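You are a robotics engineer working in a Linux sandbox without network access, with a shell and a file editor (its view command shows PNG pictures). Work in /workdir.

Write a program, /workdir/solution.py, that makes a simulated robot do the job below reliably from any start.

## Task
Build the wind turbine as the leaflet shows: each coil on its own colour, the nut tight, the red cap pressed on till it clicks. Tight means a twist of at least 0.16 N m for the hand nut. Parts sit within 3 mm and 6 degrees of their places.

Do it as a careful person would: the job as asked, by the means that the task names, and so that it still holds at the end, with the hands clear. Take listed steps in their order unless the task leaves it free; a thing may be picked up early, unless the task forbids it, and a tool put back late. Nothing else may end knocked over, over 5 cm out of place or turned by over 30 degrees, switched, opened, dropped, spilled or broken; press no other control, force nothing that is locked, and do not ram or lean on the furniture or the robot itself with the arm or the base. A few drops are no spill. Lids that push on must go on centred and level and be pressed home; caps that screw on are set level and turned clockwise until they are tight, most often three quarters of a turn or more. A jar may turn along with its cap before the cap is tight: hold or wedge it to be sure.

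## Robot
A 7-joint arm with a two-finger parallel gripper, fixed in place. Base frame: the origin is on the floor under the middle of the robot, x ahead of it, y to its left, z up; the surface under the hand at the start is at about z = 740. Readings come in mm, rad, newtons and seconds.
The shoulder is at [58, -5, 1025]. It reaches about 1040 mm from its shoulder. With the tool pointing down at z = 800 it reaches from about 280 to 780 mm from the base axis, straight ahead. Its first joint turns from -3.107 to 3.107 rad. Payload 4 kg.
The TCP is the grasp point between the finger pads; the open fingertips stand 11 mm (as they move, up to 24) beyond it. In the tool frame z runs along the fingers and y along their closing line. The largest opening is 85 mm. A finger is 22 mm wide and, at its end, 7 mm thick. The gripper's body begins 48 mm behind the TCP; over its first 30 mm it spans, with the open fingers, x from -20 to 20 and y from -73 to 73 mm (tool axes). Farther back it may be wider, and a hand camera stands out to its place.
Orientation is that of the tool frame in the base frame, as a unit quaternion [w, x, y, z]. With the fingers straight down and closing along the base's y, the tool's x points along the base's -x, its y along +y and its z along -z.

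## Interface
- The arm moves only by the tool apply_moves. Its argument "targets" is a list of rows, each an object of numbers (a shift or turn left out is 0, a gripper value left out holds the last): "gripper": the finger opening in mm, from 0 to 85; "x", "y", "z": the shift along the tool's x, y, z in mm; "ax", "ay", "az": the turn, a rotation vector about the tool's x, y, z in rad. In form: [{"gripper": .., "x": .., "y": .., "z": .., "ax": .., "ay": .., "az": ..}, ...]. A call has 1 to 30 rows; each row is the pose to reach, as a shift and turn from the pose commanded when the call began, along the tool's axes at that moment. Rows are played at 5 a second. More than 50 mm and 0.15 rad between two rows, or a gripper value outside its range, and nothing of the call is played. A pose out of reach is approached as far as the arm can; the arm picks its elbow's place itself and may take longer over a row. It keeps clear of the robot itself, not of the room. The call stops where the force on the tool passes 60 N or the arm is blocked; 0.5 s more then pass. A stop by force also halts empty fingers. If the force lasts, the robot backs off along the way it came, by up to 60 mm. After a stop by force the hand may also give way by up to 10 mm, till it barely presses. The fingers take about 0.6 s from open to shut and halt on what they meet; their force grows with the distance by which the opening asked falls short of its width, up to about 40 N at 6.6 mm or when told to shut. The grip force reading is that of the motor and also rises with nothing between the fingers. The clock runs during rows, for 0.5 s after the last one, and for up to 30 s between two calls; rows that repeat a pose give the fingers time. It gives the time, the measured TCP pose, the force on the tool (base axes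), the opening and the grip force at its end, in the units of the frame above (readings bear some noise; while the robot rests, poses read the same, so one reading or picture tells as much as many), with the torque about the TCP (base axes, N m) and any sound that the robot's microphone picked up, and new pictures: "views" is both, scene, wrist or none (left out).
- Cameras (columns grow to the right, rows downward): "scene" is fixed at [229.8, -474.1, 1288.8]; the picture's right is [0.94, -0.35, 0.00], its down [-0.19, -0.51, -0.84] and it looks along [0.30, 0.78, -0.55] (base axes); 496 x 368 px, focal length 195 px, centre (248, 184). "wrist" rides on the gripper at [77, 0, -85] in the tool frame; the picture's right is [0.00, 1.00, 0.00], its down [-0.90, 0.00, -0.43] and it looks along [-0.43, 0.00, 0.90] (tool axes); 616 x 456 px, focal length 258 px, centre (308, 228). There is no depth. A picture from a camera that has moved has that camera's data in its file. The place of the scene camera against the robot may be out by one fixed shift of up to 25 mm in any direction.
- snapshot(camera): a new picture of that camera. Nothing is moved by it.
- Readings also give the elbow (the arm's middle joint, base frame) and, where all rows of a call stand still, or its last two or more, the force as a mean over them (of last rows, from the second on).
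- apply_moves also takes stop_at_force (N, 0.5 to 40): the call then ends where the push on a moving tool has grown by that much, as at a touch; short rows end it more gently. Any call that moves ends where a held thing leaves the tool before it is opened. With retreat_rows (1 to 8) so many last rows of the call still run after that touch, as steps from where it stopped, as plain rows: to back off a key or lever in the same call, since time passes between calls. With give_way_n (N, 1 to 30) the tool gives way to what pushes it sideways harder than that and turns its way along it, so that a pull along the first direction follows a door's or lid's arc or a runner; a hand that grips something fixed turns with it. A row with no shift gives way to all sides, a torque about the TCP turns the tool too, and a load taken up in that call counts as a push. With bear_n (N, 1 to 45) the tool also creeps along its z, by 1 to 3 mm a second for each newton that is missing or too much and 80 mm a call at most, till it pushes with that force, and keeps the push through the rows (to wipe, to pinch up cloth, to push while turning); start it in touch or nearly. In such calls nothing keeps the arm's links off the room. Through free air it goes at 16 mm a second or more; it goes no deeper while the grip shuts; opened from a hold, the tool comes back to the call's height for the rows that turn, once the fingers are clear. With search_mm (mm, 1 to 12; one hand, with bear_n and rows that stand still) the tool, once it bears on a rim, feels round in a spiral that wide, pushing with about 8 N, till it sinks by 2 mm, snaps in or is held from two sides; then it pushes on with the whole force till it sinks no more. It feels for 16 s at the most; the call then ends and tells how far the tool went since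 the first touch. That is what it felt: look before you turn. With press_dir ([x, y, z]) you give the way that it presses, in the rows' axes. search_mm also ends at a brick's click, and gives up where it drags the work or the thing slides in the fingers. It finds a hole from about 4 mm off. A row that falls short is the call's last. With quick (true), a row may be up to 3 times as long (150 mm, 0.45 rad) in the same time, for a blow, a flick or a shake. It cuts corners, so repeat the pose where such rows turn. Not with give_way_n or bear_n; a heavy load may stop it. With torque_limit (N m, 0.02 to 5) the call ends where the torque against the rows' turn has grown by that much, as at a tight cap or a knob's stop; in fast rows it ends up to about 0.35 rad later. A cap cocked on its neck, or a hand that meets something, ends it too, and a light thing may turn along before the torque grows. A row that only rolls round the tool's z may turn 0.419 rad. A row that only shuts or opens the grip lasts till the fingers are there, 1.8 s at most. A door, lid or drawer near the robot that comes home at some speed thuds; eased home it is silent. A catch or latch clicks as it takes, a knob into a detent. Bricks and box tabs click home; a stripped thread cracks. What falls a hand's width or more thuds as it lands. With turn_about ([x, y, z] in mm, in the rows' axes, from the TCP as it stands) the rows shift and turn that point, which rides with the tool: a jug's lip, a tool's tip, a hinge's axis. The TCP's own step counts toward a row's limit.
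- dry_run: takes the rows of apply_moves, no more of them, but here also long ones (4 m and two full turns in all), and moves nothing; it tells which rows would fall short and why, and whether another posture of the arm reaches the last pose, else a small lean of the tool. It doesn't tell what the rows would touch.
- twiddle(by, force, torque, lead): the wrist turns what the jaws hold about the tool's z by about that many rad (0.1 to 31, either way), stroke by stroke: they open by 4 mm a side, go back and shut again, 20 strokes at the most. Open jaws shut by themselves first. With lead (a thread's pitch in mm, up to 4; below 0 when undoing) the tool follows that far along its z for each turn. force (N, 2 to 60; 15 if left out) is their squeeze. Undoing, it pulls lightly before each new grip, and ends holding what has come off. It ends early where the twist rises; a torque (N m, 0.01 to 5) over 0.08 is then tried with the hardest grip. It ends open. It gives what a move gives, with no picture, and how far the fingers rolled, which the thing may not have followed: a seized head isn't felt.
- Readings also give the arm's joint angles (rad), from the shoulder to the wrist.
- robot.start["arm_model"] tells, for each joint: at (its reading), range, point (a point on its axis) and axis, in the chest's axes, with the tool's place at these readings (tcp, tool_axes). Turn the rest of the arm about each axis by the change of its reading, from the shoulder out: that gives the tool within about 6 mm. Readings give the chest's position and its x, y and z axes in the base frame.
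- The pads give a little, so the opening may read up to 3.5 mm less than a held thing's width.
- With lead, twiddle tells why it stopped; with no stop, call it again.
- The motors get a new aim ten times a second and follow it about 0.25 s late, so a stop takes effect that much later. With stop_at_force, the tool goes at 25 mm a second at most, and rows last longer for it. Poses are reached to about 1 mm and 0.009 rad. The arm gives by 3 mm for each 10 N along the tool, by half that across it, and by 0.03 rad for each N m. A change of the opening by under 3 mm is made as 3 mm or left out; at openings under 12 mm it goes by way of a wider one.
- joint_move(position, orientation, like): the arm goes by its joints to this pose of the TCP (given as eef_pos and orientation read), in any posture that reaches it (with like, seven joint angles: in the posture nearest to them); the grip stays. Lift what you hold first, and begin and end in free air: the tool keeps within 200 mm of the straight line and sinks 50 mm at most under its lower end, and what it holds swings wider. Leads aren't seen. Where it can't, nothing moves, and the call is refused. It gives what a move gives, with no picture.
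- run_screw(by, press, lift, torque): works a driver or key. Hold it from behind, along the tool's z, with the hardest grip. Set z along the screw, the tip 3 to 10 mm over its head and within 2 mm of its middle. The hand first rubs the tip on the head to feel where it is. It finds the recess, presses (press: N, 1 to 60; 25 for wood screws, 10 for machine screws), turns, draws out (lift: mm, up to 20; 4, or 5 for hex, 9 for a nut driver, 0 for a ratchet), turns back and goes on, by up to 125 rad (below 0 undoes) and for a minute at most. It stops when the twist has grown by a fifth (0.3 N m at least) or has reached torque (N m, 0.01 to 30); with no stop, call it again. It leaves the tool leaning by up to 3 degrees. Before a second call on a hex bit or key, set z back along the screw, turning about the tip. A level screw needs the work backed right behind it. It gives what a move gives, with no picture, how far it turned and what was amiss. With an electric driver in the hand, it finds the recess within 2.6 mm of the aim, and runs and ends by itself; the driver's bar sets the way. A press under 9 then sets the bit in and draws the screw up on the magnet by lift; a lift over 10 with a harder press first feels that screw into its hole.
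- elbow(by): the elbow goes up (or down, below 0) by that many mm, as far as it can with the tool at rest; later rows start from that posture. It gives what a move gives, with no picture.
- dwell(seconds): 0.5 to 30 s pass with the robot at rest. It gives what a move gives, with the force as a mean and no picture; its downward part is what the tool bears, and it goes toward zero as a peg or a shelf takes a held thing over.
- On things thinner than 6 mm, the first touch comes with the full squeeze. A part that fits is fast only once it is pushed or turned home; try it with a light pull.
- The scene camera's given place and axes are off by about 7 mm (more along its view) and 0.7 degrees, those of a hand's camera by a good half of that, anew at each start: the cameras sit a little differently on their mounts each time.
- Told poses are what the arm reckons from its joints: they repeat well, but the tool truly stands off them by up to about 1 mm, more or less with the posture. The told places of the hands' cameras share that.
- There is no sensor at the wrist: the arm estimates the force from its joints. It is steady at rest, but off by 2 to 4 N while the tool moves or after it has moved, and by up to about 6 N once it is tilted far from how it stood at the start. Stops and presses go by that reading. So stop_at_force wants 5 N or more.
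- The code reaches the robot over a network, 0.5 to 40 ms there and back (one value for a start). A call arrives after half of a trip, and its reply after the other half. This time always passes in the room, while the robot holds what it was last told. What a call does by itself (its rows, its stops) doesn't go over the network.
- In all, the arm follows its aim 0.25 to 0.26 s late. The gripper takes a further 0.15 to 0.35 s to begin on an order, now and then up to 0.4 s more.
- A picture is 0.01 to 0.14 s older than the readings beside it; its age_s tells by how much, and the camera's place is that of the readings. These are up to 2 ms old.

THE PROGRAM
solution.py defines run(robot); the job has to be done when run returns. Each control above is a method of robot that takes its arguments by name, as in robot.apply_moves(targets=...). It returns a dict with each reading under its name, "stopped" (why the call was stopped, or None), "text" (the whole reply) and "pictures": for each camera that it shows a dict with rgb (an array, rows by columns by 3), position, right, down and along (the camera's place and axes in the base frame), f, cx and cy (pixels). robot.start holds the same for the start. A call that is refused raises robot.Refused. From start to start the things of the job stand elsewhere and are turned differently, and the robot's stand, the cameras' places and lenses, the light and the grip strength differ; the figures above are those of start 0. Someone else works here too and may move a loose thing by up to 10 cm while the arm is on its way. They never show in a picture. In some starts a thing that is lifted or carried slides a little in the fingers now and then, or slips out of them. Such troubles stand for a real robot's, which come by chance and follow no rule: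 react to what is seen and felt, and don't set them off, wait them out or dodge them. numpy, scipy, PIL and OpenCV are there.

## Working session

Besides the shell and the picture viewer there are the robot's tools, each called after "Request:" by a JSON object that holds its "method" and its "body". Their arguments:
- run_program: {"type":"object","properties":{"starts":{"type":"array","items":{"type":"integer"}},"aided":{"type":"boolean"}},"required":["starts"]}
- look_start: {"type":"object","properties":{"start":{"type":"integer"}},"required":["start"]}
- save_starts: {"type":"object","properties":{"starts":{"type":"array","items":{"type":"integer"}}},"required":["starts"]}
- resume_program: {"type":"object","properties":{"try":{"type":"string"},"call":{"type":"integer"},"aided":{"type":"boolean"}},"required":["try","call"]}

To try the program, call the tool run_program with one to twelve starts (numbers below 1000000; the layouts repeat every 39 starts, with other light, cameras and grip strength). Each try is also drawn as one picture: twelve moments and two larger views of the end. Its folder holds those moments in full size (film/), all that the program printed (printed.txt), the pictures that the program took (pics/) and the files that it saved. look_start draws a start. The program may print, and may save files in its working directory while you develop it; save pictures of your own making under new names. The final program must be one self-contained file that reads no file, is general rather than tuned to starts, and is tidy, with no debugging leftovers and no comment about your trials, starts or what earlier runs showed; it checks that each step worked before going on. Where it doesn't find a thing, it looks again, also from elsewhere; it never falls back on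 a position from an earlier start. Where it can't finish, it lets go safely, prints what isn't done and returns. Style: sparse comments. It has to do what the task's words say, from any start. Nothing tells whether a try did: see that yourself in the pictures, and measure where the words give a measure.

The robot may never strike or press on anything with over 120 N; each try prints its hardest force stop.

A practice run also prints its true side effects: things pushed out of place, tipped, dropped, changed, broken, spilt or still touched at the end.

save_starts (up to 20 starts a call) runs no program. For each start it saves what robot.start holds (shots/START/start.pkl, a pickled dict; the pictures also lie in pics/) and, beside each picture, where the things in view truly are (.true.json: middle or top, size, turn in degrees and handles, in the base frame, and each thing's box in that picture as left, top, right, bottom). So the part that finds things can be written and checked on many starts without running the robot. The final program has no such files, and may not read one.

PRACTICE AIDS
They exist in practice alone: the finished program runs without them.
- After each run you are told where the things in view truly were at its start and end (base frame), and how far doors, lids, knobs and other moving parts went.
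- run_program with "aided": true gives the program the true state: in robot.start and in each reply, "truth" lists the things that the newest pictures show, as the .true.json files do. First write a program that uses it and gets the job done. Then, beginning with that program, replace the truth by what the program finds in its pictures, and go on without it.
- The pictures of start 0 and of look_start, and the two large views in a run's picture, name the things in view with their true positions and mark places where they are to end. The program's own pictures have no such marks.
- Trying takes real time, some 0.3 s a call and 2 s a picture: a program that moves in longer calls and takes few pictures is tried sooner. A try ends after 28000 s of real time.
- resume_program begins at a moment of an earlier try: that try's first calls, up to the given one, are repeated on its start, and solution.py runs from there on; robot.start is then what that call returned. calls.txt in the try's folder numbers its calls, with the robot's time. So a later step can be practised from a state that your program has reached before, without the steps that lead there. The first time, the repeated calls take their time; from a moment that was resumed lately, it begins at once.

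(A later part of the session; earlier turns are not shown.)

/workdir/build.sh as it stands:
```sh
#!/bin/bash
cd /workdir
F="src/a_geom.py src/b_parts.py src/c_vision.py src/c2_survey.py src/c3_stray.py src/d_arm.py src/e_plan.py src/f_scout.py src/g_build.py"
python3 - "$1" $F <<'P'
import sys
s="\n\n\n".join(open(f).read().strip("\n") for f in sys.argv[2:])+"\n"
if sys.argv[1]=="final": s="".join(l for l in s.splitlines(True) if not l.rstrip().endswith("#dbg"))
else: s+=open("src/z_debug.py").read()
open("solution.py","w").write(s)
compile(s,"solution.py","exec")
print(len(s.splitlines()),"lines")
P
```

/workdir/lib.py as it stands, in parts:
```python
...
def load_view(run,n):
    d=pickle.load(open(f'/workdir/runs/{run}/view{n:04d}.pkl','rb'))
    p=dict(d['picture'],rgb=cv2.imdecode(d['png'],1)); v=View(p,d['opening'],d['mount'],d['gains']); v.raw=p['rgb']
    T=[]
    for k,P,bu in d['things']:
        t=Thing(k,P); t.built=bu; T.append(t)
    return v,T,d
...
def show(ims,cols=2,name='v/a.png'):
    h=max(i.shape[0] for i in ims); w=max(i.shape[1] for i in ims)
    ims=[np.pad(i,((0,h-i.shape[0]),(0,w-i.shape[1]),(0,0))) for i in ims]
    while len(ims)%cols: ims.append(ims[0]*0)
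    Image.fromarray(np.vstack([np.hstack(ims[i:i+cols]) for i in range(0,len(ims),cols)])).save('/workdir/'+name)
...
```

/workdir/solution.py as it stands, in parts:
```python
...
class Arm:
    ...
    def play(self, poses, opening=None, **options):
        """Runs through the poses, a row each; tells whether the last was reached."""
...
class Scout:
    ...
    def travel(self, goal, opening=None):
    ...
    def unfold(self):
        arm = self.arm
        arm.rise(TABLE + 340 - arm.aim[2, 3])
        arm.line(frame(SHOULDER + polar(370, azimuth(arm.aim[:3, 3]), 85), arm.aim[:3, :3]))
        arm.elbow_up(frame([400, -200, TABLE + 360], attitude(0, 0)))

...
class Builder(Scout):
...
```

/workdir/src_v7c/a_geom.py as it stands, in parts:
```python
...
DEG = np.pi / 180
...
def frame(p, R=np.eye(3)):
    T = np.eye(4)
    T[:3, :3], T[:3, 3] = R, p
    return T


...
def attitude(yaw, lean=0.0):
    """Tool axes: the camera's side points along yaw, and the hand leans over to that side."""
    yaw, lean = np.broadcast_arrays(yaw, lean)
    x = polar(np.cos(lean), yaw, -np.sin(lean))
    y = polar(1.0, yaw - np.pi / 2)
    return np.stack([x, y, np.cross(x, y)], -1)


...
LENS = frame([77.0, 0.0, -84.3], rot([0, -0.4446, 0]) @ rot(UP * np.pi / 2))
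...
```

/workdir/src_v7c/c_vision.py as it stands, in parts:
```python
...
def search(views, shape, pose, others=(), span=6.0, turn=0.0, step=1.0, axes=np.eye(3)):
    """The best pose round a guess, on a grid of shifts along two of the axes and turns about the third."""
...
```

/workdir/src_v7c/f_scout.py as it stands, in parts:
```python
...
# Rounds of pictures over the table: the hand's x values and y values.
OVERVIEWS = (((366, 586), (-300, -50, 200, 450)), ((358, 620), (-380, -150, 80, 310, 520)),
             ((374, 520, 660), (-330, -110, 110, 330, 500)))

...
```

```bash
cd /workdir && grep -h "robot's body" runs/04[01]*/replies.txt runs/03[3-9]*/replies.txt | sed 's/ft_force.*joint angles/ J/; s/chest position.*//' | cut -c1-420 | head -20; cat > t47.py <<'E'
from lib import *
v,T,d=load_view('041_start100',176)
for x in (358,366,374,392,400,410):
    tool=frame([x,0,1040],attitude(0,-25*DEG)); L=tool@LENS
    out=[]
    for px in (250,270,285,300,330):
        p=(np.array([px,60,745.])-L[:3,3])@L[:3,:3]; out.append(round(228+258*p[1]/p[2]))
    print(x,out)
show([v.raw],1)
E
OMP_NUM_THREADS=1 python3 t47.py
```

```text
177 apply_moves {'targets': 7} clock: 386.4 | eef_pos: [374.5, -109.9, 1038.7] | orientation: [0.001, 0.976, 0.001, 0.217] |  J: [-0.714, -0.183, -0.138, 2.142, -0.349, 0.836, 0.766] | elbow: [-2.2, 47.0, 1438.0] | out of reach, approached as far as the arm can: row 1 (row 1: the arm would meet the robot's body; short by 32.0 mm and 0.0 rad) | joints allow a turn about the tool's z of: [0.175, 0.0] | 
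443 apply_moves {'targets': 7} clock: 924.8 | eef_pos: [375.7, -108.9, 1038.2] | orientation: [0.004, 0.976, 0.002, 0.217] |  J: [-0.707, -0.183, -0.141, 2.143, -0.34, 0.827, 0.754] | elbow: [-3.2, 46.0, 1437.9] | out of reach, approached as far as the arm can: row 1 (row 1: the arm would meet the robot's body; short by 31.0 mm and 0.0 rad) | joints allow a turn about the tool's z of: [0.0, 0.0] | 
399 apply_moves {'targets': 7} clock: 826.8 | eef_pos: [359.7, -141.9, 1038.6] | orientation: [0.002, 0.976, 0.0, 0.216] |  J: [-0.899, -0.168, -0.164, 2.129, -0.407, 0.881, 0.946] | elbow: [11.9, 51.9, 1440.0] | out of reach, approached as far as the arm can: row 1 (row 1: the arm would meet the robot's body; short by 26.0 mm and 0.0 rad) | joints allow a turn about the tool's z of: [0.0, 0.0] | 
256 apply_moves {'targets': 7} clock: 521.1 | eef_pos: [362.4, -140.3, 1038.1] | orientation: [0.004, 0.976, -0.002, 0.217] |  J: [-0.901, -0.168, -0.18, 2.133, -0.405, 0.869, 0.93] | elbow: [11.0, 53.0, 1438.9] | out of reach, approached as far as the arm can: row 1 (row 1: the arm would meet the robot's body; short by 23.0 mm and 0.0 rad) | joints allow a turn about the tool's z of: [0.0, 0.0] | 
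474 apply_moves {'targets': 7} clock: 966.5 | eef_pos: [375.5, -109.0, 1038.9] | orientation: [0.0, 0.976, 0.001, 0.217] |  J: [-0.723, -0.182, -0.147, 2.14, -0.353, 0.836, 0.768] | elbow: [-0.8, 47.0, 1439.1] | out of reach, approached as far as the arm can: row 1 (row 1: the arm would meet the robot's body; short by 31.0 mm and 0.0 rad) | joints allow a turn about the tool's z of: [0.0, 0.0] | 
325 apply_moves {'targets': 7} clock: 726.9 | eef_pos: [360.5, -142.4, 1038.7] | orientation: [0.001, 0.977, 0.0, 0.215] |  J: [-0.887, -0.162, -0.157, 2.124, -0.398, 0.883, 0.937] | elbow: [12.0, 50.0, 1440.0] | out of reach, approached as far as the arm can: row 1 (row 1: the arm would meet the robot's body; short by 27.0 mm and 0.0 rad) | joints allow a turn about the tool's z of: [0.0, -0.175] | 
149 apply_moves {'targets': 7} clock: 301.3 | eef_pos: [357.1, -150.4, 1039.2] | orientation: [0.001, 0.976, -0.002, 0.216] |  J: [-0.913, -0.159, -0.145, 2.121, -0.414, 0.892, 0.976] | elbow: [15.0, 50.2, 1439.9] | out of reach, approached as far as the arm can: row 1 (row 1: the arm would meet the robot's body; short by 35.0 mm and 0.0 rad) | joints allow a turn about the tool's z of: [0.0, -2.094] | 
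27 apply_moves {'targets': 7} clock: 53.7 | eef_pos: [358.9, -147.0, 1039.6] | orientation: [0.001, 0.977, -0.002, 0.214] |  J: [-0.904, -0.159, -0.155, 2.117, -0.403, 0.894, 0.951] | elbow: [14.1, 49.0, 1440.1] | out of reach, approached as far as the arm can: row 1 (row 1: the arm would meet the robot's body; short by 33.0 mm and 0.0 rad) | joints allow a turn about the tool's z of: [0.698, 0.0] | 
396 apply_moves {'targets': 7} clock: 941.7 | eef_pos: [360.5, -145.6, 1041.0] | orientation: [0.0, 0.976, -0.002, 0.219] |  J: [-0.885, -0.162, -0.138, 2.121, -0.412, 0.888, 0.956] | elbow: [12.0, 50.0, 1440.0] | out of reach, approached as far as the arm can: row 1 (row 1: the arm would meet the robot's body; short by 30.0 mm and 0.0 rad) | joints allow a turn about the tool's z of: [0.349, 0.0] | 
358 [316, 304, 294, 285, 266]
366 [321, 309, 299, 290, 271]
374 [327, 314, 304, 295, 276]
392 [338, 325, 316, 306, 287]
400 [343, 330, 321, 311, 292]
410 [349, 337, 327, 318, 299]
```

View /workdir/v/a.png

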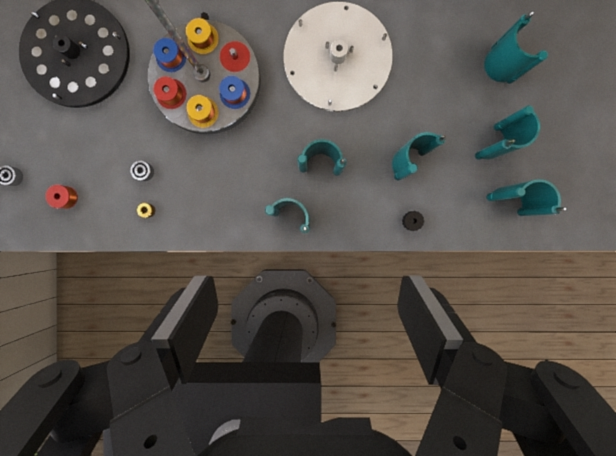

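```bash
cd /workdir && ./build.sh && cat >> solution.py <<'E'


def _run(robot):
    b = Builder(robot)
    b.unfold()
    for rep in range(2):
        for x, rows in ((366, (-300, -50, 200, 450)), (366, (-390, -220, 20, 280, 520)), (380, (-390, -220, 20, 280, 520)), (374, (-340, -60, 120, 330, 500)),
                        (400, (-380, -150, 80, 310, 520)), (420, (-330, -110, 110, 330, 500)), (358, (-380, -150, 80, 310, 520))):
            out = []
            for y in rows:
                try:
                    b.travel(frame([x, y, 1040], attitude(0, -25 * DEG)), 85)
                    b.arm.play([b.arm.aim])
                    out.append("ok")
                except Trouble as t:
                    out.append("SHORT")
            print(x, rows, out)
            b.travel(frame([600, 100 - 300 * rep, 1040], attitude(0, -25 * DEG)), 85)
            b.travel(frame([560, 100, 1040], attitude(rep * 1.2, 0.3)), 85)
E
```

```text
2110 lines
```

Request:
{"method": "run_program", "body": {"starts": [100,103], "aided": true}}

```text
start 100: the program ran to its end; ended at 385 s after 181 calls; force stops 0; side effects: none; picture: runs/042_start100/film.png
truly, at the start (base frame, mm): turbine base middle [647.0, 50.0, 864.0], turned -90.0 degrees; red coil middle [442.0, 264.0, 748.0], turned 159.0 degrees; yellow coil middle [506.0, 13.0, 748.0], turned -102.0 degrees; blue coil middle [423.0, 199.0, 748.0], turned -59.0 degrees; red coil middle [422.0, 378.0, 748.0], turned 20.0 degrees; yellow coil middle [416.0, 55.0, 748.0], turned -85.0 degrees; blue coil middle [534.0, 291.0, 748.0], turned 83.0 degrees; ball bearing middle [490.0, 360.0, 746.0], turned 1.0 degrees; magnet disc middle [684.0, 258.0, 753.0], turned -74.0 degrees; wind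 scoop middle [430.0, -86.0, 775.0], turned -117.0 degrees; wind scoop middle [511.0, -129.0, 775.0], turned -95.0 degrees; wind scoop middle [455.0, -425.0, 775.0], turned -116.0 degrees; wind scoop middle [516.0, -262.0, 775.0], turned -44.0 degrees; wind scoop middle [538.0, -402.0, 775.0], turned 147.0 degrees; wind scoop middle [661.0, -405.0, 775.0], turned 25.0 degrees; pegged disc middle [677.0, -156.0, 751.0], turned 110.0 degrees
truly, at the end (base frame, mm): turbine base middle [647.0, 50.0, 864.0], turned -90.0 degrees; red coil middle [442.0, 264.0, 748.0], turned 159.0 degrees; yellow coil middle [506.0, 13.0, 748.0], turned -102.0 degrees; blue coil middle [423.0, 199.0, 748.0], turned -59.0 degrees; red coil middle [422.0, 378.0, 748.0], turned 20.0 degrees; yellow coil middle [416.0, 55.0, 748.0], turned -85.0 degrees; blue coil middle [534.0, 291.0, 748.0], turned 83.0 degrees; magnet disc middle [684.0, 258.0, 753.0], turned -74.0 degrees; wind scoop middle [430.0, -86.0, 775.0], turned -117.0 degrees; wind scoop middle [511.0, -129.0, 775.0], turned -95.0 degrees; wind scoop middle [455.0, -425.0, 775.0], turned -116.0 degrees; wind scoop middle [516.0, -262.0, 775.0], turned -44.0 degrees; wind scoop middle [538.0, -402.0, 775.0], turned 147.0 degrees; wind scoop middle [661.0, -405.0, 775.0], turned 25.0 degrees; pegged disc middle [677.0, -156.0, 751.0], turned 110.0 degrees; cover disc middle [576.0, 535.0, 751.0], turned 152.0 degrees
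366 (-300, -50, 200, 450) ['ok', 'ok', 'ok', 'ok']
366 (-390, -220, 20, 280, 520) ['ok', 'ok', 'ok', 'ok', 'ok']
380 (-390, -220, 20, 280, 520) ['ok', 'ok', 'ok', 'ok', 'ok']
374 (-340, -60, 120, 330, 500) ['ok', 'ok', 'ok', 'ok', 'ok']
400 (-380, -150, 80, 310, 520) ['ok', 'ok', 'ok', 'ok', 'ok']
420 (-330, -110, 110, 330, 500) ['ok', 'ok', 'ok', 'ok', 'ok']
358 (-380, -150, 80, 310, 520) ['ok', 'ok', 'ok', 'ok', 'ok']
366 (-300, -50, 200, 450) ['ok', 'ok', 'ok', 'ok']
366 (-390, -220, 20, 280, 520) ['ok', 'ok', 'ok', 'ok', 'ok']
380 (-390, -220, 20, 280, 520) ['ok', 'ok', 'ok', 'ok', 'ok']
374 (-340, -60, 120, 330, 500) ['ok', 'ok', 'ok', 'ok', 'ok']
400 (-380, -150, 80, 310, 520) ['ok', 'ok', 'ok', 'ok', 'ok']
420 (-330, -110, 110, 330, 500) ['ok', 'ok', 'ok', 'ok', 'ok']
358 (-380, -150, 80, 310, 520) ['ok', 'ok', 'ok', 'ok', 'ok']

start 103: the program ran to its end; ended at 385 s after 181 calls; force stops 0; side effects: none; picture: runs/042_start103/film.png
truly, at the start (base frame, mm): turbine base middle [547.0, 100.0, 864.0], turned -90.0 degrees; red coil middle [325.0, 349.0, 748.0], turned -126.0 degrees; yellow coil middle [430.0, 338.0, 748.0], turned -72.0 degrees; blue coil middle [350.0, 139.0, 748.0], turned -89.0 degrees; red coil middle [358.0, 256.0, 748.0], turned -77.0 degrees; yellow coil middle [345.0, 53.0, 748.0], turned 88.0 degrees; blue coil middle [284.0, 211.0, 748.0], turned 44.0 degrees; ball bearing middle [295.0, 114.0, 746.0], turned -163.0 degrees; magnet disc middle [585.0, 322.0, 753.0], turned -72.0 degrees; wind scoop middle [340.0, -38.0, 775.0], turned 117.0 degrees; wind scoop middle [314.0, -154.0, 775.0], turned -101.0 degrees; wind scoop middle [352.0, -232.0, 775.0], turned -3.0 degrees; wind scoop middle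 [408.0, -16.0, 775.0], turned -88.0 degrees; wind scoop middle [741.0, -200.0, 775.0], turned 83.0 degrees; wind scoop middle [390.0, -344.0, 775.0], turned -157.0 degrees; pegged disc middle [560.0, -110.0, 751.0], turned -50.0 degrees
truly, at the end (base frame, mm): turbine base middle [547.0, 100.0, 864.0], turned -90.0 degrees; red coil middle [325.0, 349.0, 748.0], turned -126.0 degrees; yellow coil middle [430.0, 338.0, 748.0], turned -72.0 degrees; blue coil middle [350.0, 139.0, 748.0], turned -89.0 degrees; red coil middle [358.0, 256.0, 748.0], turned -77.0 degrees; yellow coil middle [345.0, 53.0, 748.0], turned 88.0 degrees; blue coil middle [284.0, 211.0, 748.0], turned 44.0 degrees; ball bearing middle [295.0, 114.0, 746.0], turned -163.0 degrees; magnet disc middle [585.0, 322.0, 753.0], turned -72.0 degrees; wind scoop middle [340.0, -38.0, 775.0], turned 117.0 degrees; wind scoop middle [314.0, -154.0, 775.0], turned -101.0 degrees; wind scoop middle [352.0, -232.0, 775.0], turned -3.0 degrees; wind scoop middle [408.0, -16.0, 775.0], turned -88.0 degrees; wind scoop middle [741.0, -200.0, 775.0], turned 83.0 degrees; wind scoop middle [390.0, -344.0, 775.0], turned -157.0 degrees; pegged disc middle [560.0, -110.0, 751.0], turned -50.0 degrees
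366 (-300, -50, 200, 450) ['ok', 'ok', 'ok', 'ok']
366 (-390, -220, 20, 280, 520) ['ok', 'ok', 'ok', 'ok', 'ok']
380 (-390, -220, 20, 280, 520) ['ok', 'ok', 'ok', 'ok', 'ok']
374 (-340, -60, 120, 330, 500) ['ok', 'ok', 'ok', 'ok', 'ok']
400 (-380, -150, 80, 310, 520) ['ok', 'ok', 'ok', 'ok', 'ok']
420 (-330, -110, 110, 330, 500) ['ok', 'ok', 'ok', 'ok', 'ok']
358 (-380, -150, 80, 310, 520) ['ok', 'ok', 'ok', 'ok', 'ok']
366 (-300, -50, 200, 450) ['ok', 'ok', 'ok', 'ok']
366 (-390, -220, 20, 280, 520) ['ok', 'ok', 'ok', 'ok', 'ok']
380 (-390, -220, 20, 280, 520) ['ok', 'ok', 'ok', 'ok', 'ok']
374 (-340, -60, 120, 330, 500) ['ok', 'ok', 'ok', 'ok', 'ok']
400 (-380, -150, 80, 310, 520) ['ok', 'ok', 'ok', 'ok', 'ok']
420 (-330, -110, 110, 330, 500) ['ok', 'ok', 'ok', 'ok', 'ok']
358 (-380, -150, 80, 310, 520) ['ok', 'ok', 'ok', 'ok', 'ok']
```

```bash
cd /workdir && f(){ sed 's/orientation.*grip_width/ w/; s/chest position.*//' | cut -c1-330; }; grep -E "^(171|172|173|174|175|176|177|178|179) " runs/041_start100/replies.txt | f; echo; grep -E "eef_pos: \[35[6-9]\.[0-9], -1[45]" runs/042_start100/replies.txt | f; echo;  grep -E "^(22|23|24|25|26|27) " runs/036_start35/replies.txt | f; echo; grep -hE "eef_pos: \[36[4-8]\.[0-9], -(4[89]|5[012])" runs/041*/replies.txt | f | head -8
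```

```text
171 apply_moves {'targets': 30, 'stop_at_force': 15} clock: 375.6 | eef_pos: [444.9, 260.5, 999.7] |  w: 28.1 | grip_force: 0.1 | joint angles: [0.482, 0.464, 0.14, 1.459, -0.372, 1.349, -1.121] | elbow: [229.9, 83.0, 1401.0] | joints allow a turn about the tool's z of: [2.094, -5.411] | 
172 apply_moves {'targets': 6, 'stop_at_force': 15} clock: 377.3 | eef_pos: [445.0, 260.9, 1028.5] |  w: 28.1 | grip_force: 0.0 | joint angles: [0.482, 0.443, 0.141, 1.395, -0.365, 1.429, -1.15] | elbow: [222.7, 79.2, 1404.2] | joints allow a turn about the tool's z of: [2.094, -5.411] | 
173 apply_moves {'targets': 19} clock: 381.6 | eef_pos: [374.5, -329.8, 1038.5] |  w: 85.3 | grip_force: 0.0 | joint angles: [-1.054, 0.206, 0.017, 1.751, -0.461, 1.016, 1.288] | elbow: [98.0, -77.9, 1437.0] | joints allow a turn about the tool's z of: [4.538, -1.92] | 
174 apply_moves {'targets': 1, 'views': 'wrist'} clock: 382.4 | eef_pos: [374.8, -329.8, 1038.7] |  w: 85.3 | grip_force: 0.1 | joint angles: [-1.051, 0.204, 0.019, 1.752, -0.457, 1.012, 1.283] | elbow: [98.1, -77.2, 1437.0] | joints allow a turn about the tool's z of: [4.538, -1.92] | 
175 apply_moves {'targets': 7} clock: 384.9 | eef_pos: [374.4, -109.4, 1038.8] |  w: 85.3 | grip_force: 0.1 | joint angles: [-0.714, -0.185, -0.14, 2.142, -0.347, 0.836, 0.764] | elbow: [-3.0, 47.1, 1438.0] | joints allow a turn about the tool's z of: [0.175, 0.0] | 
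176 apply_moves {'targets': 1, 'views': 'wrist'} clock: 385.6 | eef_pos: [374.5, -109.9, 1038.8] |  w: 85.3 | grip_force: 0.1 | joint angles: [-0.714, -0.183, -0.138, 2.142, -0.349, 0.836, 0.766] | elbow: [-2.2, 47.0, 1438.0] | joints allow a turn about the tool's z of: [0.175, 0.0] | 
177 apply_moves {'targets': 7} clock: 386.4 | eef_pos: [374.5, -109.9, 1038.7] |  w: 85.3 | grip_force: 0.1 | joint angles: [-0.714, -0.183, -0.138, 2.142, -0.349, 0.836, 0.766] | elbow: [-2.2, 47.0, 1438.0] | out of reach, approached as far as the arm can: row 1 (row 1: the arm would meet the robot's body; short by 32.0 mm and 
178 apply_moves {'targets': 6} clock: 388.9 | eef_pos: [366.8, -298.8, 1039.2] |  w: 85.3 | grip_force: 0.0 | joint angles: [-0.902, 0.138, 0.166, 1.831, -0.483, 1.014, 1.29] | elbow: [92.0, -50.0, 1440.7] | joints allow a turn about the tool's z of: [4.363, -1.745] | 
179 apply_moves {'targets': 1, 'views': 'wrist'} clock: 390.4 | eef_pos: [366.7, -299.0, 1039.3] |  w: 85.3 | grip_force: 0.1 | joint angles: [-0.902, 0.138, 0.166, 1.831, -0.483, 1.014, 1.29] | elbow: [92.0, -50.0, 1440.7] | joints allow a turn about the tool's z of: [4.363, -1.745] | 

82 apply_moves {'targets': 8} clock: 163.9 | eef_pos: [358.7, -149.3, 1039.9] |  w: 85.3 | grip_force: 0.1 | joint angles: [-0.874, -0.157, -0.12, 2.117, -0.405, 0.89, 0.969] | elbow: [13.1, 48.1, 1440.0] | joints allow a turn about the tool's z of: [0.524, -2.094] | 
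83 apply_moves {'targets': 1} clock: 164.7 | eef_pos: [358.9, -150.2, 1040.0] |  w: 85.3 | grip_force: 0.0 | joint angles: [-0.876, -0.154, -0.117, 2.114, -0.407, 0.894, 0.972] | elbow: [13.9, 47.1, 1440.9] | joints allow a turn about the tool's z of: [0.524, -2.094] | 
171 apply_moves {'targets': 8} clock: 361.5 | eef_pos: [357.1, -149.5, 1039.2] |  w: 85.3 | grip_force: 0.1 | joint angles: [-0.867, -0.157, -0.105, 2.122, -0.41, 0.89, 0.972] | elbow: [13.0, 48.0, 1439.9] | joints allow a turn about the tool's z of: [0.349, -2.269] | 
172 apply_moves {'targets': 1} clock: 362.2 | eef_pos: [357.3, -150.0, 1039.2] |  w: 85.3 | grip_force: 0.1 | joint angles: [-0.869, -0.155, -0.105, 2.121, -0.41, 0.892, 0.974] | elbow: [13.1, 47.0, 1440.1] | joints allow a turn about the tool's z of: [0.349, -2.269] | 

22 apply_moves {'targets': 1, 'views': 'wrist'} clock: 43.4 | eef_pos: [554.9, 189.8, 1040.5] |  w: 85.1 | grip_force: 0.1 | joint angles: [0.468, 0.302, 0.01, 1.592, 0.206, 0.909, -0.559] | elbow: [173.9, 52.0, 1427.1] | joints allow a turn about the tool's z of: [3.491, -4.363] | 
23 apply_moves {'targets': 4} clock: 53.4 | eef_pos: [575.6, 141.5, 928.9] |  w: 85.1 | grip_force: 0.0 | joint angles: [0.133, 0.407, -0.154, 1.873, 0.082, 0.428, -0.005] | elbow: [225.2, 17.0, 1412.0] | joints allow a turn about the tool's z of: [4.189, -4.014] | 
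24 apply_moves {'targets': 1, 'views': 'wrist'} clock: 54.1 | eef_pos: [575.4, 140.8, 928.6] |  w: 85.1 | grip_force: 0.0 | joint angles: [0.134, 0.407, -0.152, 1.873, 0.082, 0.428, -0.007] | elbow: [225.2, 17.0, 1412.0] | joints allow a turn about the tool's z of: [4.189, -4.014] | 
25 apply_moves {'targets': 14} clock: 57.6 | eef_pos: [550.7, 116.7, 862.9] |  w: 85.1 | grip_force: 0.1 | joint angles: [-0.122, 0.73, -0.595, 1.56, 0.464, 0.991, 1.283] | elbow: [334.9, -40.1, 1341.1] | joints allow a turn about the tool's z of: [5.585, -2.269] | 
26 apply_moves {'targets': 1, 'views': 'wrist'} clock: 58.3 | eef_pos: [551.0, 116.5, 863.4] |  w: 85.1 | grip_force: 0.0 | joint angles: [-0.122, 0.728, -0.595, 1.559, 0.463, 0.991, 1.281] | elbow: [334.9, -40.1, 1341.1] | joints allow a turn about the tool's z of: [5.585, -2.269] | 
27 elbow {'by': 200} clock: 59.8 | eef_pos: [550.3, 116.1, 863.5] |  w: 85.1 | grip_force: 0.1 | joint angles: [0.037, 0.668, -0.314, 1.569, 0.241, 0.939, 1.461] | elbow: [319.1, 3.9, 1355.9] | out of reach, approached as far as the arm can: row 1 | 

6 apply_moves {'targets': 9} clock: 12.9 | eef_pos: [367.0, -49.2, 1039.0] |  w: 85.3 | grip_force: 0.1 | joint angles: [-0.216, -0.272, 0.037, 2.204, -0.127, 0.784, 0.321] | elbow: [-52.2, 19.0, 1430.0] | joints allow a turn about the tool's z of: [0.349, -4.538] | 
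7 apply_moves {'targets': 1, 'views': 'wrist'} clock: 13.6 | eef_pos: [367.1, -49.6, 1038.8] |  w: 85.3 | grip_force: 0.1 | joint angles: [-0.216, -0.271, 0.042, 2.203, -0.131, 0.787, 0.328] | elbow: [-51.1, 19.3, 1429.8] | joints allow a turn about the tool's z of: [0.349, -4.538] | 
180 apply_moves {'targets': 9} clock: 393.6 | eef_pos: [366.1, -49.2, 1040.7] |  w: 85.3 | grip_force: 0.1 | joint angles: [-0.208, -0.271, 0.052, 2.194, -0.133, 0.803, 0.333] | elbow: [-50.9, 18.1, 1430.1] | joints allow a turn about the tool's z of: [0.349, -4.538] | 
181 apply_moves {'targets': 1, 'views': 'wrist'} clock: 394.4 | eef_pos: [366.5, -49.6, 1040.7] |  w: 85.3 | grip_force: 0.0 | joint angles: [-0.206, -0.267, 0.058, 2.192, -0.138, 0.806, 0.34] | elbow: [-50.1, 17.1, 1430.9] | joints allow a turn about the tool's z of: [0.349, -4.538] | 
6 apply_moves {'targets': 9} clock: 13.4 | eef_pos: [365.9, -49.8, 1039.7] |  w: 85.2 | grip_force: 0.1 | joint angles: [-0.211, -0.272, 0.052, 2.201, -0.138, 0.794, 0.344] | elbow: [-51.8, 17.9, 1430.0] | joints allow a turn about the tool's z of: [0.524, -4.538] | 
7 apply_moves {'targets': 1, 'views': 'wrist'} clock: 14.1 | eef_pos: [366.2, -50.2, 1039.6] |  w: 85.2 | grip_force: 0.0 | joint angles: [-0.211, -0.271, 0.058, 2.199, -0.141, 0.796, 0.351] | elbow: [-50.9, 18.1, 1429.9] | joints allow a turn about the tool's z of: [0.524, -4.538] | 
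446 apply_moves {'targets': 9} clock: 930.7 | eef_pos: [366.8, -50.5, 1040.6] |  w: 85.2 | grip_force: 0.0 | joint angles: [-0.22, -0.272, 0.047, 2.199, -0.14, 0.794, 0.339] | elbow: [-51.1, 18.9, 1430.1] | joints allow a turn about the tool's z of: [0.349, -4.538] | 
447 apply_moves {'targets': 1, 'views': 'wrist'} clock: 931.4 | eef_pos: [367.1, -50.2, 1040.8] |  w: 85.2 | grip_force: 0.0 | joint angles: [-0.22, -0.271, 0.049, 2.197, -0.143, 0.796, 0.342] | elbow: [-51.1, 18.9, 1430.1] | joints allow a turn about the tool's z of: [0.349, -4.538] | 
```

```bash
cd /workdir && python3 - <<'E'
import re,collections
d=collections.OrderedDict()
for r in ('100','103'):
  for l in open(f'runs/042_start{r}/replies.txt'):
    if "{'targets': 1}" not in l: continue
    p=eval(re.search(r'eef_pos: (\[.*?\])',l)[1]); a=re.search(r"z of: (\[.*?\])",l)[1]
    d.setdefault((round(p[0]/4)*4,round(p[1],-1)),[]).append(a)
for k,v in d.items():
    if abs(k[1])<260: print(k,v)
E
```

```text
(364, -50.0) ['[0.524, -4.538]', '[0.349, -4.538]']
(368, 200.0) ['[2.094, -4.014]', '[2.094, -4.014]']
(364, -220.0) ['[4.189, -1.92]', '[4.189, -1.92]']
(364, 20.0) ['[1.047, -4.712]']
(380, -220.0) ['[4.014, -1.92]', '[4.014, -1.92]', '[4.014, -1.92]', '[4.014, -1.92]']
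(380, 20.0) ['[1.047, -4.712]', '[1.047, -4.712]', '[1.047, -4.712]', '[1.047, -4.712]']
(376, -60.0) ['[0.175, -4.363]', '[0.175, -4.363]', '[0.175, -4.363]']
(372, 120.0) ['[1.047, -3.84]', '[1.222, -3.84]']
(400, -150.0) ['[3.84, -2.269]', '[3.84, -2.269]', '[3.84, -2.269]', '[3.84, -2.269]']
(400, 80.0) ['[0.0, -3.491]', '[0.175, -3.491]', '[0.0, -3.491]', '[0.0, -3.491]']
(420, -110.0) ['[3.665, -2.443]', '[3.84, -2.443]', '[3.665, -2.443]', '[3.84, -2.443]']
(420, 110.0) ['[1.222, -3.491]', '[0.0, -3.491]', '[1.047, -3.491]', '[0.175, -3.491]']
(360, -150.0) ['[0.524, -2.094]']
(360, 80.0) ['[0.873, -4.887]', '[1.047, -4.887]']
(364, 200.0) ['[2.094, -4.014]', '[2.094, -4.014]']
(368, -220.0) ['[4.189, -1.92]', '[4.014, -1.92]']
(368, 20.0) ['[1.222, -4.712]', '[1.222, -4.712]', '[1.222, -4.712]']
(372, -60.0) ['[0.175, -4.363]']
(376, 120.0) ['[1.222, -3.84]', '[1.047, -3.84]']
(356, -150.0) ['[0.349, -2.269]', '[0.349, -2.269]', '[0.524, -2.269]']
(368, -50.0) ['[0.524, -4.538]', '[0.349, -4.538]']
(356, 80.0) ['[0.873, -4.887]', '[1.047, -4.887]']
```

```bash
cd /workdir && python3 - <<'E'
p='src/f_scout.py'; s=open(p).read()
a="""((358, 620), (-380, -150, 80, 310, 520)),
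             ((374, 520, 660), (-330, -110, 110, 330, 500)))"""
b="""((366, 620), (-390, -220, 20, 280, 520)),
             ((376, 520, 660), (-340, -220, 20, 130, 380)))"""
assert a in s
open(p,'w').write(s.replace(a,b))
E
./build.sh final; grep -nE "\blog\(|keep\(|checkpoint|open\(|HUES|FITS|dbg|INJECT|STOP_AT|truth|resumed|pickle" solution.py; awk 'length>120' solution.py; python3 -m pyflakes solution.py 2>/dev/null; grep -n "#" solution.py | cut -c1-150; cat src/c_vision.py
```

```text
1967 lines
24:# ---------------------------------------------------------------- geometry
100:# ---------------------------------------------------------------- arm and hand
168:# ---------------------------------------------------------------- the kit (mm, z up from a part's foot)
231:        # What is marked on a face is lost when that is seen from the side.
403:# ---------------------------------------------------------------- seeing
487:        # Sunlight bleaches a colour; any contrast will do then.
619:    # It takes views from all round to tell the table's height and the camera's sideways shift.
641:# ---------------------------------------------------------------- finding things on the table
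657:# For each kind: the height at which to look, and the trials; a second set of rings is for a sunlit part.
836:# ---------------------------------------------------------------- finding a part that has fallen
913:# ---------------------------------------------------------------- moving
915:GIVE = 0.3  # mm per newton along the tool
940:            # The arm lands with some scatter round what was commanded, so small errors count only a little.
1007:# ---------------------------------------------------------------- planning
1046:            # The pads have to come down between the inner pegs.
1475:# ---------------------------------------------------------------- getting about and looking
1478:# Rounds of pictures over the table: the hand's x values and y values.
1690:        # From near by, even the arm's small error in height can spoil a fit.
1704:# ---------------------------------------------------------------- building
1707:SNUG, TIGHT = 0.25, 0.3  # N m
1708:# How far over its seat a part may come to rest before it is screwed or pressed home.
1710:# Tries at a seat: a small turn, and whether to feel round for the hole.
1718:        # Pictures that make no sense can upset the fitting, too.
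1764:        # One view can hardly tell a tilt or a shift from a slide, and it is the slide that weight favours.
1831:        # A part that is laid on its side may roll.
1894:            # The disc will hide the stack.
# ---------------------------------------------------------------- seeing

def ray_hits_cylinders(eye, points, cylinders, beyond):
    """Whether the line from the eye to each point (or on past it) goes through a cylinder."""
    d = (points - eye)[:, None, :]
    o = eye[:2] - cylinders[:, :2]
    a, b = (d[..., :2] ** 2).sum(-1) + 1e-9, (d[..., :2] * o).sum(-1)
    square = b * b - a * ((o ** 2).sum(-1) - (cylinders[:, 2] - 0.45) ** 2)
    root = np.sqrt(np.maximum(square, 0))
    dz = np.where(abs(d[..., 2]) < 1e-6, 1e-6, d[..., 2])
    low, top = (cylinders[:, 3] + 0.45 - eye[2]) / dz, (cylinders[:, 4] - 0.45 - eye[2]) / dz
    enter = np.maximum(np.maximum((-b - root) / a, np.minimum(low, top)), 0)
    leave = np.minimum(np.minimum((-b + root) / a, np.maximum(low, top)), np.where(beyond, 9.0, 1.0)[..., None])
    return ((square > 0) & (enter < leave)).any(1)


def sample(image, uv):
    if not len(uv):
        return np.zeros(uv.shape[:-1])
    where = np.float32(uv).reshape(len(uv), -1, 2)
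    values = cv2.remap(image, where, None, cv2.INTER_LINEAR, borderMode=cv2.BORDER_REPLICATE)
    return values.reshape(uv.shape[:-1] + image.shape[2:])


class View:
    """A wrist picture, with the tool's pose and the camera's mounting error applied."""

    def __init__(self, picture, opening, mount, gains):
        axes = np.c_[picture["right"], picture["down"], picture["along"]]
        self.told = frame(picture["position"], Rotation.from_matrix(axes).as_matrix())
        self.tool = self.told @ inv(LENS)
        self.f, self.centre = picture["f"], np.array([picture["cx"], picture["cy"]]) - 0.5
        self.opening = opening
        self.rgb = cv2.GaussianBlur(picture["rgb"].astype(np.float32), (0, 0), 0.6)
        self.tint(gains)
        self.remount(mount)

    def tint(self, gains):
        self.rgb *= np.float32(gains)
        self.channels = [self.rgb @ np.float32(weights) for weights in CHANNELS.values()]
        self.glare = np.clip((self.rgb.min(2) - 155) / 25, 0, 1)

    def remount(self, mount):
        self.pose = self.told @ frame(mount[:3], rot(mount[3:] / 100))
        self.eye = self.pose[:3, 3]

    def project(self, points):
        local = (points - self.eye) @ self.pose[:3, :3]
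        return self.f * local[..., :2] / np.maximum(local[..., 2:], 1.0) + self.centre

    def shows(self, points, margin=1.2, beyond=False):
        """Whether points lie in the picture and clear of the hand (or, with beyond, of its backdrop too)."""
        uv = self.project(points)
        inside = ((uv > 3) & (uv < np.array(self.rgb.shape[1::-1]) - 4)).all(-1)
        back = inv(self.tool)
        eye = carry(back, self.eye)
        d = carry(back, points) - eye
        d[abs(d) < 1e-6] = 1e-6
        for lo, hi in hand_boxes(self.opening):
            a, b = (lo - margin - eye) / d, (hi + margin - eye) / d
            enter, leave = np.minimum(a, b).max(-1), np.maximum(a, b).min(-1)
            inside &= ~((enter < leave) & (leave > 0) & (beyond | (enter < 1)))
        return inside

    def edges(self, shape, pose, others=()):
        """The shape's visible edge points (own frame), their picture normals, channels and signs."""
        eye = carry(inv(pose), self.eye)
        points, normals, tags = (shape.fallen if tilt_of(pose) > FALLEN else shape).edges(eye)
        world, outline = carry(pose, points), tags[:, 2] > 0
        seen = self.shows(world, beyond=outline) & ~ray_hits_cylinders(eye, points, shape.solids, outline)
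        for thing in others:
            if gap(thing.at, pose[:3, 3]) < 300:
                alike = outline & (thing.shape is shape)
                seen &= ~ray_hits_cylinders(self.eye, world, thing.cylinders() + [0, 0, 1.5, 0, 0.5], alike)
        across = unit(normals @ pose[:3, :3].T @ self.pose[:3, :2])
        return points[seen], across[seen], tags[seen, 0].astype(int), tags[seen, 1]

    def contrast(self, uv, across, channel, sign, width=0.75):
        """The step across each edge; uv has a row of trial places for each edge point."""
        uv, across = np.float32(uv), np.float32(across)[:, None]
        inner, outer, step = uv - across * width, uv + across * width, np.zeros(uv.shape[:-1], np.float32)
        for c in np.unique(channel):
            k = channel == c
            step[k] = sample(self.channels[c], inner[k]) - sample(self.channels[c], outer[k])
        # Sunlight bleaches a colour; any contrast will do then.
        glare = sample(self.glare, inner - 1.2 * across) * ((channel > 0) & (sign > 0))[:, None]
        if (k := glare.any(1)).any():
            change = np.linalg.norm(sample(self.rgb, inner[k]) - sample(self.rgb, outer[k]), axis=-1)
            step[k] += glare[k] * (change - step[k])
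        return np.where(sign[:, None] == 0, abs(step), step * np.float32(sign)[:, None])

    def match(self, shape, pose, others, reach):
        """Pairs the shape's edge points with edges of the picture within reach pixels."""
        points, across, channel, sign = self.edges(shape, pose, others)
        uv, t = self.project(carry(pose, points)), np.arange(-reach, reach + 0.01, 0.25)
        step = self.contrast(uv[:, None] + across[:, None] * t[:, None], across, channel, sign)
        best = (step * (1 - 0.3 * (t / reach) ** 2)).argmax(1) if len(uv) else np.zeros(0, int)
        k, i = np.clip(best, 1, len(t) - 2), np.arange(len(uv))
        before, peak, after = step[i, k - 1], step[i, k], step[i, k + 1]
        offset = t[k] + 0.25 * np.clip((before - after) / (2 * (before - 2 * peak + after) - 1e-6), -1, 1)
        good = (best == k) & (peak > 4)
        weight = np.minimum(peak[good] / 15, 1)
        return Match(self, points[good], (uv + across * offset[:, None])[good], across[good], weight, len(uv))


class Match(namedtuple("Match", "view points targets across weight visible")):
    def errors(self, pose):
        return ((self.view.project(carry(pose, self.points)) - self.targets) * self.across).sum(1)

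    def met(self, pose):
        return (self.weight * (abs(self.errors(pose)) < 0.9)).sum()


Fit = namedtuple("Fit", "pose quality count")
ON_TABLE = (30, 30, 0, 0, 0, 1)


def better(likely, other):
    return other if other.quality > likely.quality + 0.15 else likely


def nudged(pose, x):
    return frame(pose[:3, 3] + x[:3], rot(x[3:]) @ pose[:3, :3])


def agreement(views, shape, pose, others, shifts, width=1.3):
    """For each shift of a pose, how many of its edge points meet an edge; and how many are in sight."""
    score, count = np.zeros(len(shifts)), 0
    for view in views:
        points, across, channel, sign = view.edges(shape, pose, others)
        uv = view.project(carry(pose, points)[:, None] + shifts)
        score += np.tanh(view.contrast(uv, across, channel, sign, width) / 25).sum(0)
        count += len(points)
    return score, count


def search(views, shape, pose, others=(), span=6.0, turn=0.0, step=1.0, axes=np.eye(3)):
    """The best pose round a guess, on a grid of shifts along two of the axes and turns about the third."""
    ticks = [np.arange(-int(s / step), int(s / step) + 1) * step for s in np.broadcast_to(span, 2)]
    shifts = np.array(list(itertools.product(*ticks, [0]))) @ axes.T
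    notch = 1.3 * step / shape.radius
    best = (-np.inf, pose)
    for a in sorted(np.arange(-int(turn / notch), int(turn / notch) + 1) * notch, key=abs):
        trial = nudged(pose, np.r_[0, 0, 0, axes[:, 2] * a])
        score, _ = agreement(views, shape, trial, others, shifts)
        if score.max() > best[0]:
            best = (score.max(), shifted(trial, shifts[score.argmax()]))
    return best[1]


def refine(views, shape, guess, others=(), freedom=ON_TABLE, reaches=(3.5, 2, 1.5), axes=np.eye(3)):
    """Fits a shape's edges; freedom is how far it may be off along the axes and about them."""
    freedom = np.array(freedom, float)
    freedom[5] *= shape.period is not None or axes[:, 2] @ guess[:3, 2] < np.cos(FALLEN)
    free = np.eye(6)[freedom > 0] * freedom @ np.kron(np.eye(2), axes.T)
    x = np.zeros(len(free))
    for reach in reaches:
        matches = [view.match(shape, nudged(guess, x @ free), others, reach) for view in views]
        if sum(len(m.points) for m in matches) < 8:
            return Fit(guess, 0.0, sum(m.visible for m in matches))
        for _ in range(2):
            pose = nudged(guess, x @ free)
            weights = [m.weight / np.hypot(1, m.errors(pose) / (0.35 * reach)) for m in matches]

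            def residuals(x):
                moved = nudged(guess, x @ free)
                return np.concatenate([m.errors(moved) * w for m, w in zip(matches, weights)] + [1.5 * x])

            x = least_squares(residuals, x, max_nfev=6).x
    pose, count = nudged(guess, x @ free), sum(m.visible for m in matches)
    return Fit(pose, sum(m.met(pose) for m in matches) / count, count)


def colour_fits(views, kind, pose):
    """Whether a coil or the cover has its colour, by the most colourful spots in and round its bore."""
    if not (kind.endswith("coil") or kind == "cover disc"):
        return True
    spots = polar(np.arange(1, 15, 1.5)[:, None], np.arange(12) * 30 * DEG, SHAPES[kind].height)
    points = carry(pose, spots.reshape(-1, 3))
    rgb = np.vstack([sample(v.rgb, v.project(points[v.shows(points, 3)])).reshape(-1, 3) for v in views])
    weights = np.ptp(rgb, axis=1) ** 4
    red, green, blue = weights @ rgb / (weights.sum() + 1)
    HUES.append((pose[:2, 3], np.array([red, green, blue])))  #dbg
    colour = "blue" if blue > red else "yellow" if green - blue > 0.6 * (red - green) else "red"
    return red - blue > 60 if kind == "cover disc" else kind.startswith(colour)


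def find_pegs(views, kind, pose):
    """Of the poses that look alike but for the pegs or the pin, the one at which the pictures show these."""
    if kind == "magnet disc":
        pegs = [polar(r, a, z) for r in (INNER_PEGS, OUTER_PEGS) for a in THIRDS for z in (11, 14, 17)]
        poses = [pose @ flat([0, 0, 0], k * 30 * DEG) for k in range(4)]
    elif kind == "pegged disc":
        pegs = [polar(INNER_PEGS, a + SHAPES[kind].pegs, z) for a in THIRDS for z in (8, 11, 14)]
        poses = [pose, pose @ flat([0, 0, 0], 60 * DEG)]
    elif kind == "scoop" and tilt_of(pose) > FALLEN:
        pegs = [polar(SCOOP_ARC, 0.0, z) for z in (64, 66, 68)]
        poses = [pose, pose @ frame(UP * SCOOP_HEIGHT, rot([0, np.pi, 0]))]
    else:
        return pose
    pegs = (np.array(pegs)[:, None] + polar(1.5, THIRDS)).reshape(-1, 3)
    body = SHAPES[kind].solids[SHAPES[kind].solids[:, 2] != 3]
    slopes = [np.hypot(*np.gradient(v.channels[0])) for v in views]

    def roughness(trial):
        points, values = carry(trial, pegs), [0.0]
        for view, slope in zip(views, slopes):
            hidden = ray_hits_cylinders(carry(inv(trial), view.eye), pegs, body + [0, 0, 2, 0, 2], False)
            values += list(np.log1p(sample(slope, view.project(points[view.shows(points, 4) & ~hidden]))))
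        return np.mean(values)

    return max(poses, key=roughness)


def calibrate(views, base, mount, all_round):
    """The camera's mounting error and the base's pose that best explain views of it, and the worst view's fit."""
    shape, x = SHAPES["base"], np.r_[mount, np.zeros(4)]
    # It takes views from all round to tell the table's height and the camera's sideways shift.
    prior = np.r_[[0.1 if all_round else 1.0] * 2, [0.1] * 7]

    def apply(x):
        for view in views:
            view.remount(x[:6])
        return nudged(base, np.r_[x[6:8], x[8] * all_round, 0, 0, x[9] / 100])

    for reach in (3.5, 2.5, 1.5):
        pose = apply(x)
        starts = [search([v], shape, pose, (), 20, step=2) if reach > 3 else pose for v in views]
        matches = [v.match(shape, start, (), reach) for v, start in zip(views, starts)]

        def residuals(x):
            moved = apply(x)
            return np.concatenate([m.errors(moved) * m.weight for m in matches] + [x[:9] * prior])

        x = least_squares(residuals, x, loss="soft_l1", f_scale=0.4).x
    pose = apply(x)
    return x[:6], pose, min((m.met(pose) / m.visible for m in matches if m.visible > 60), default=0)
```

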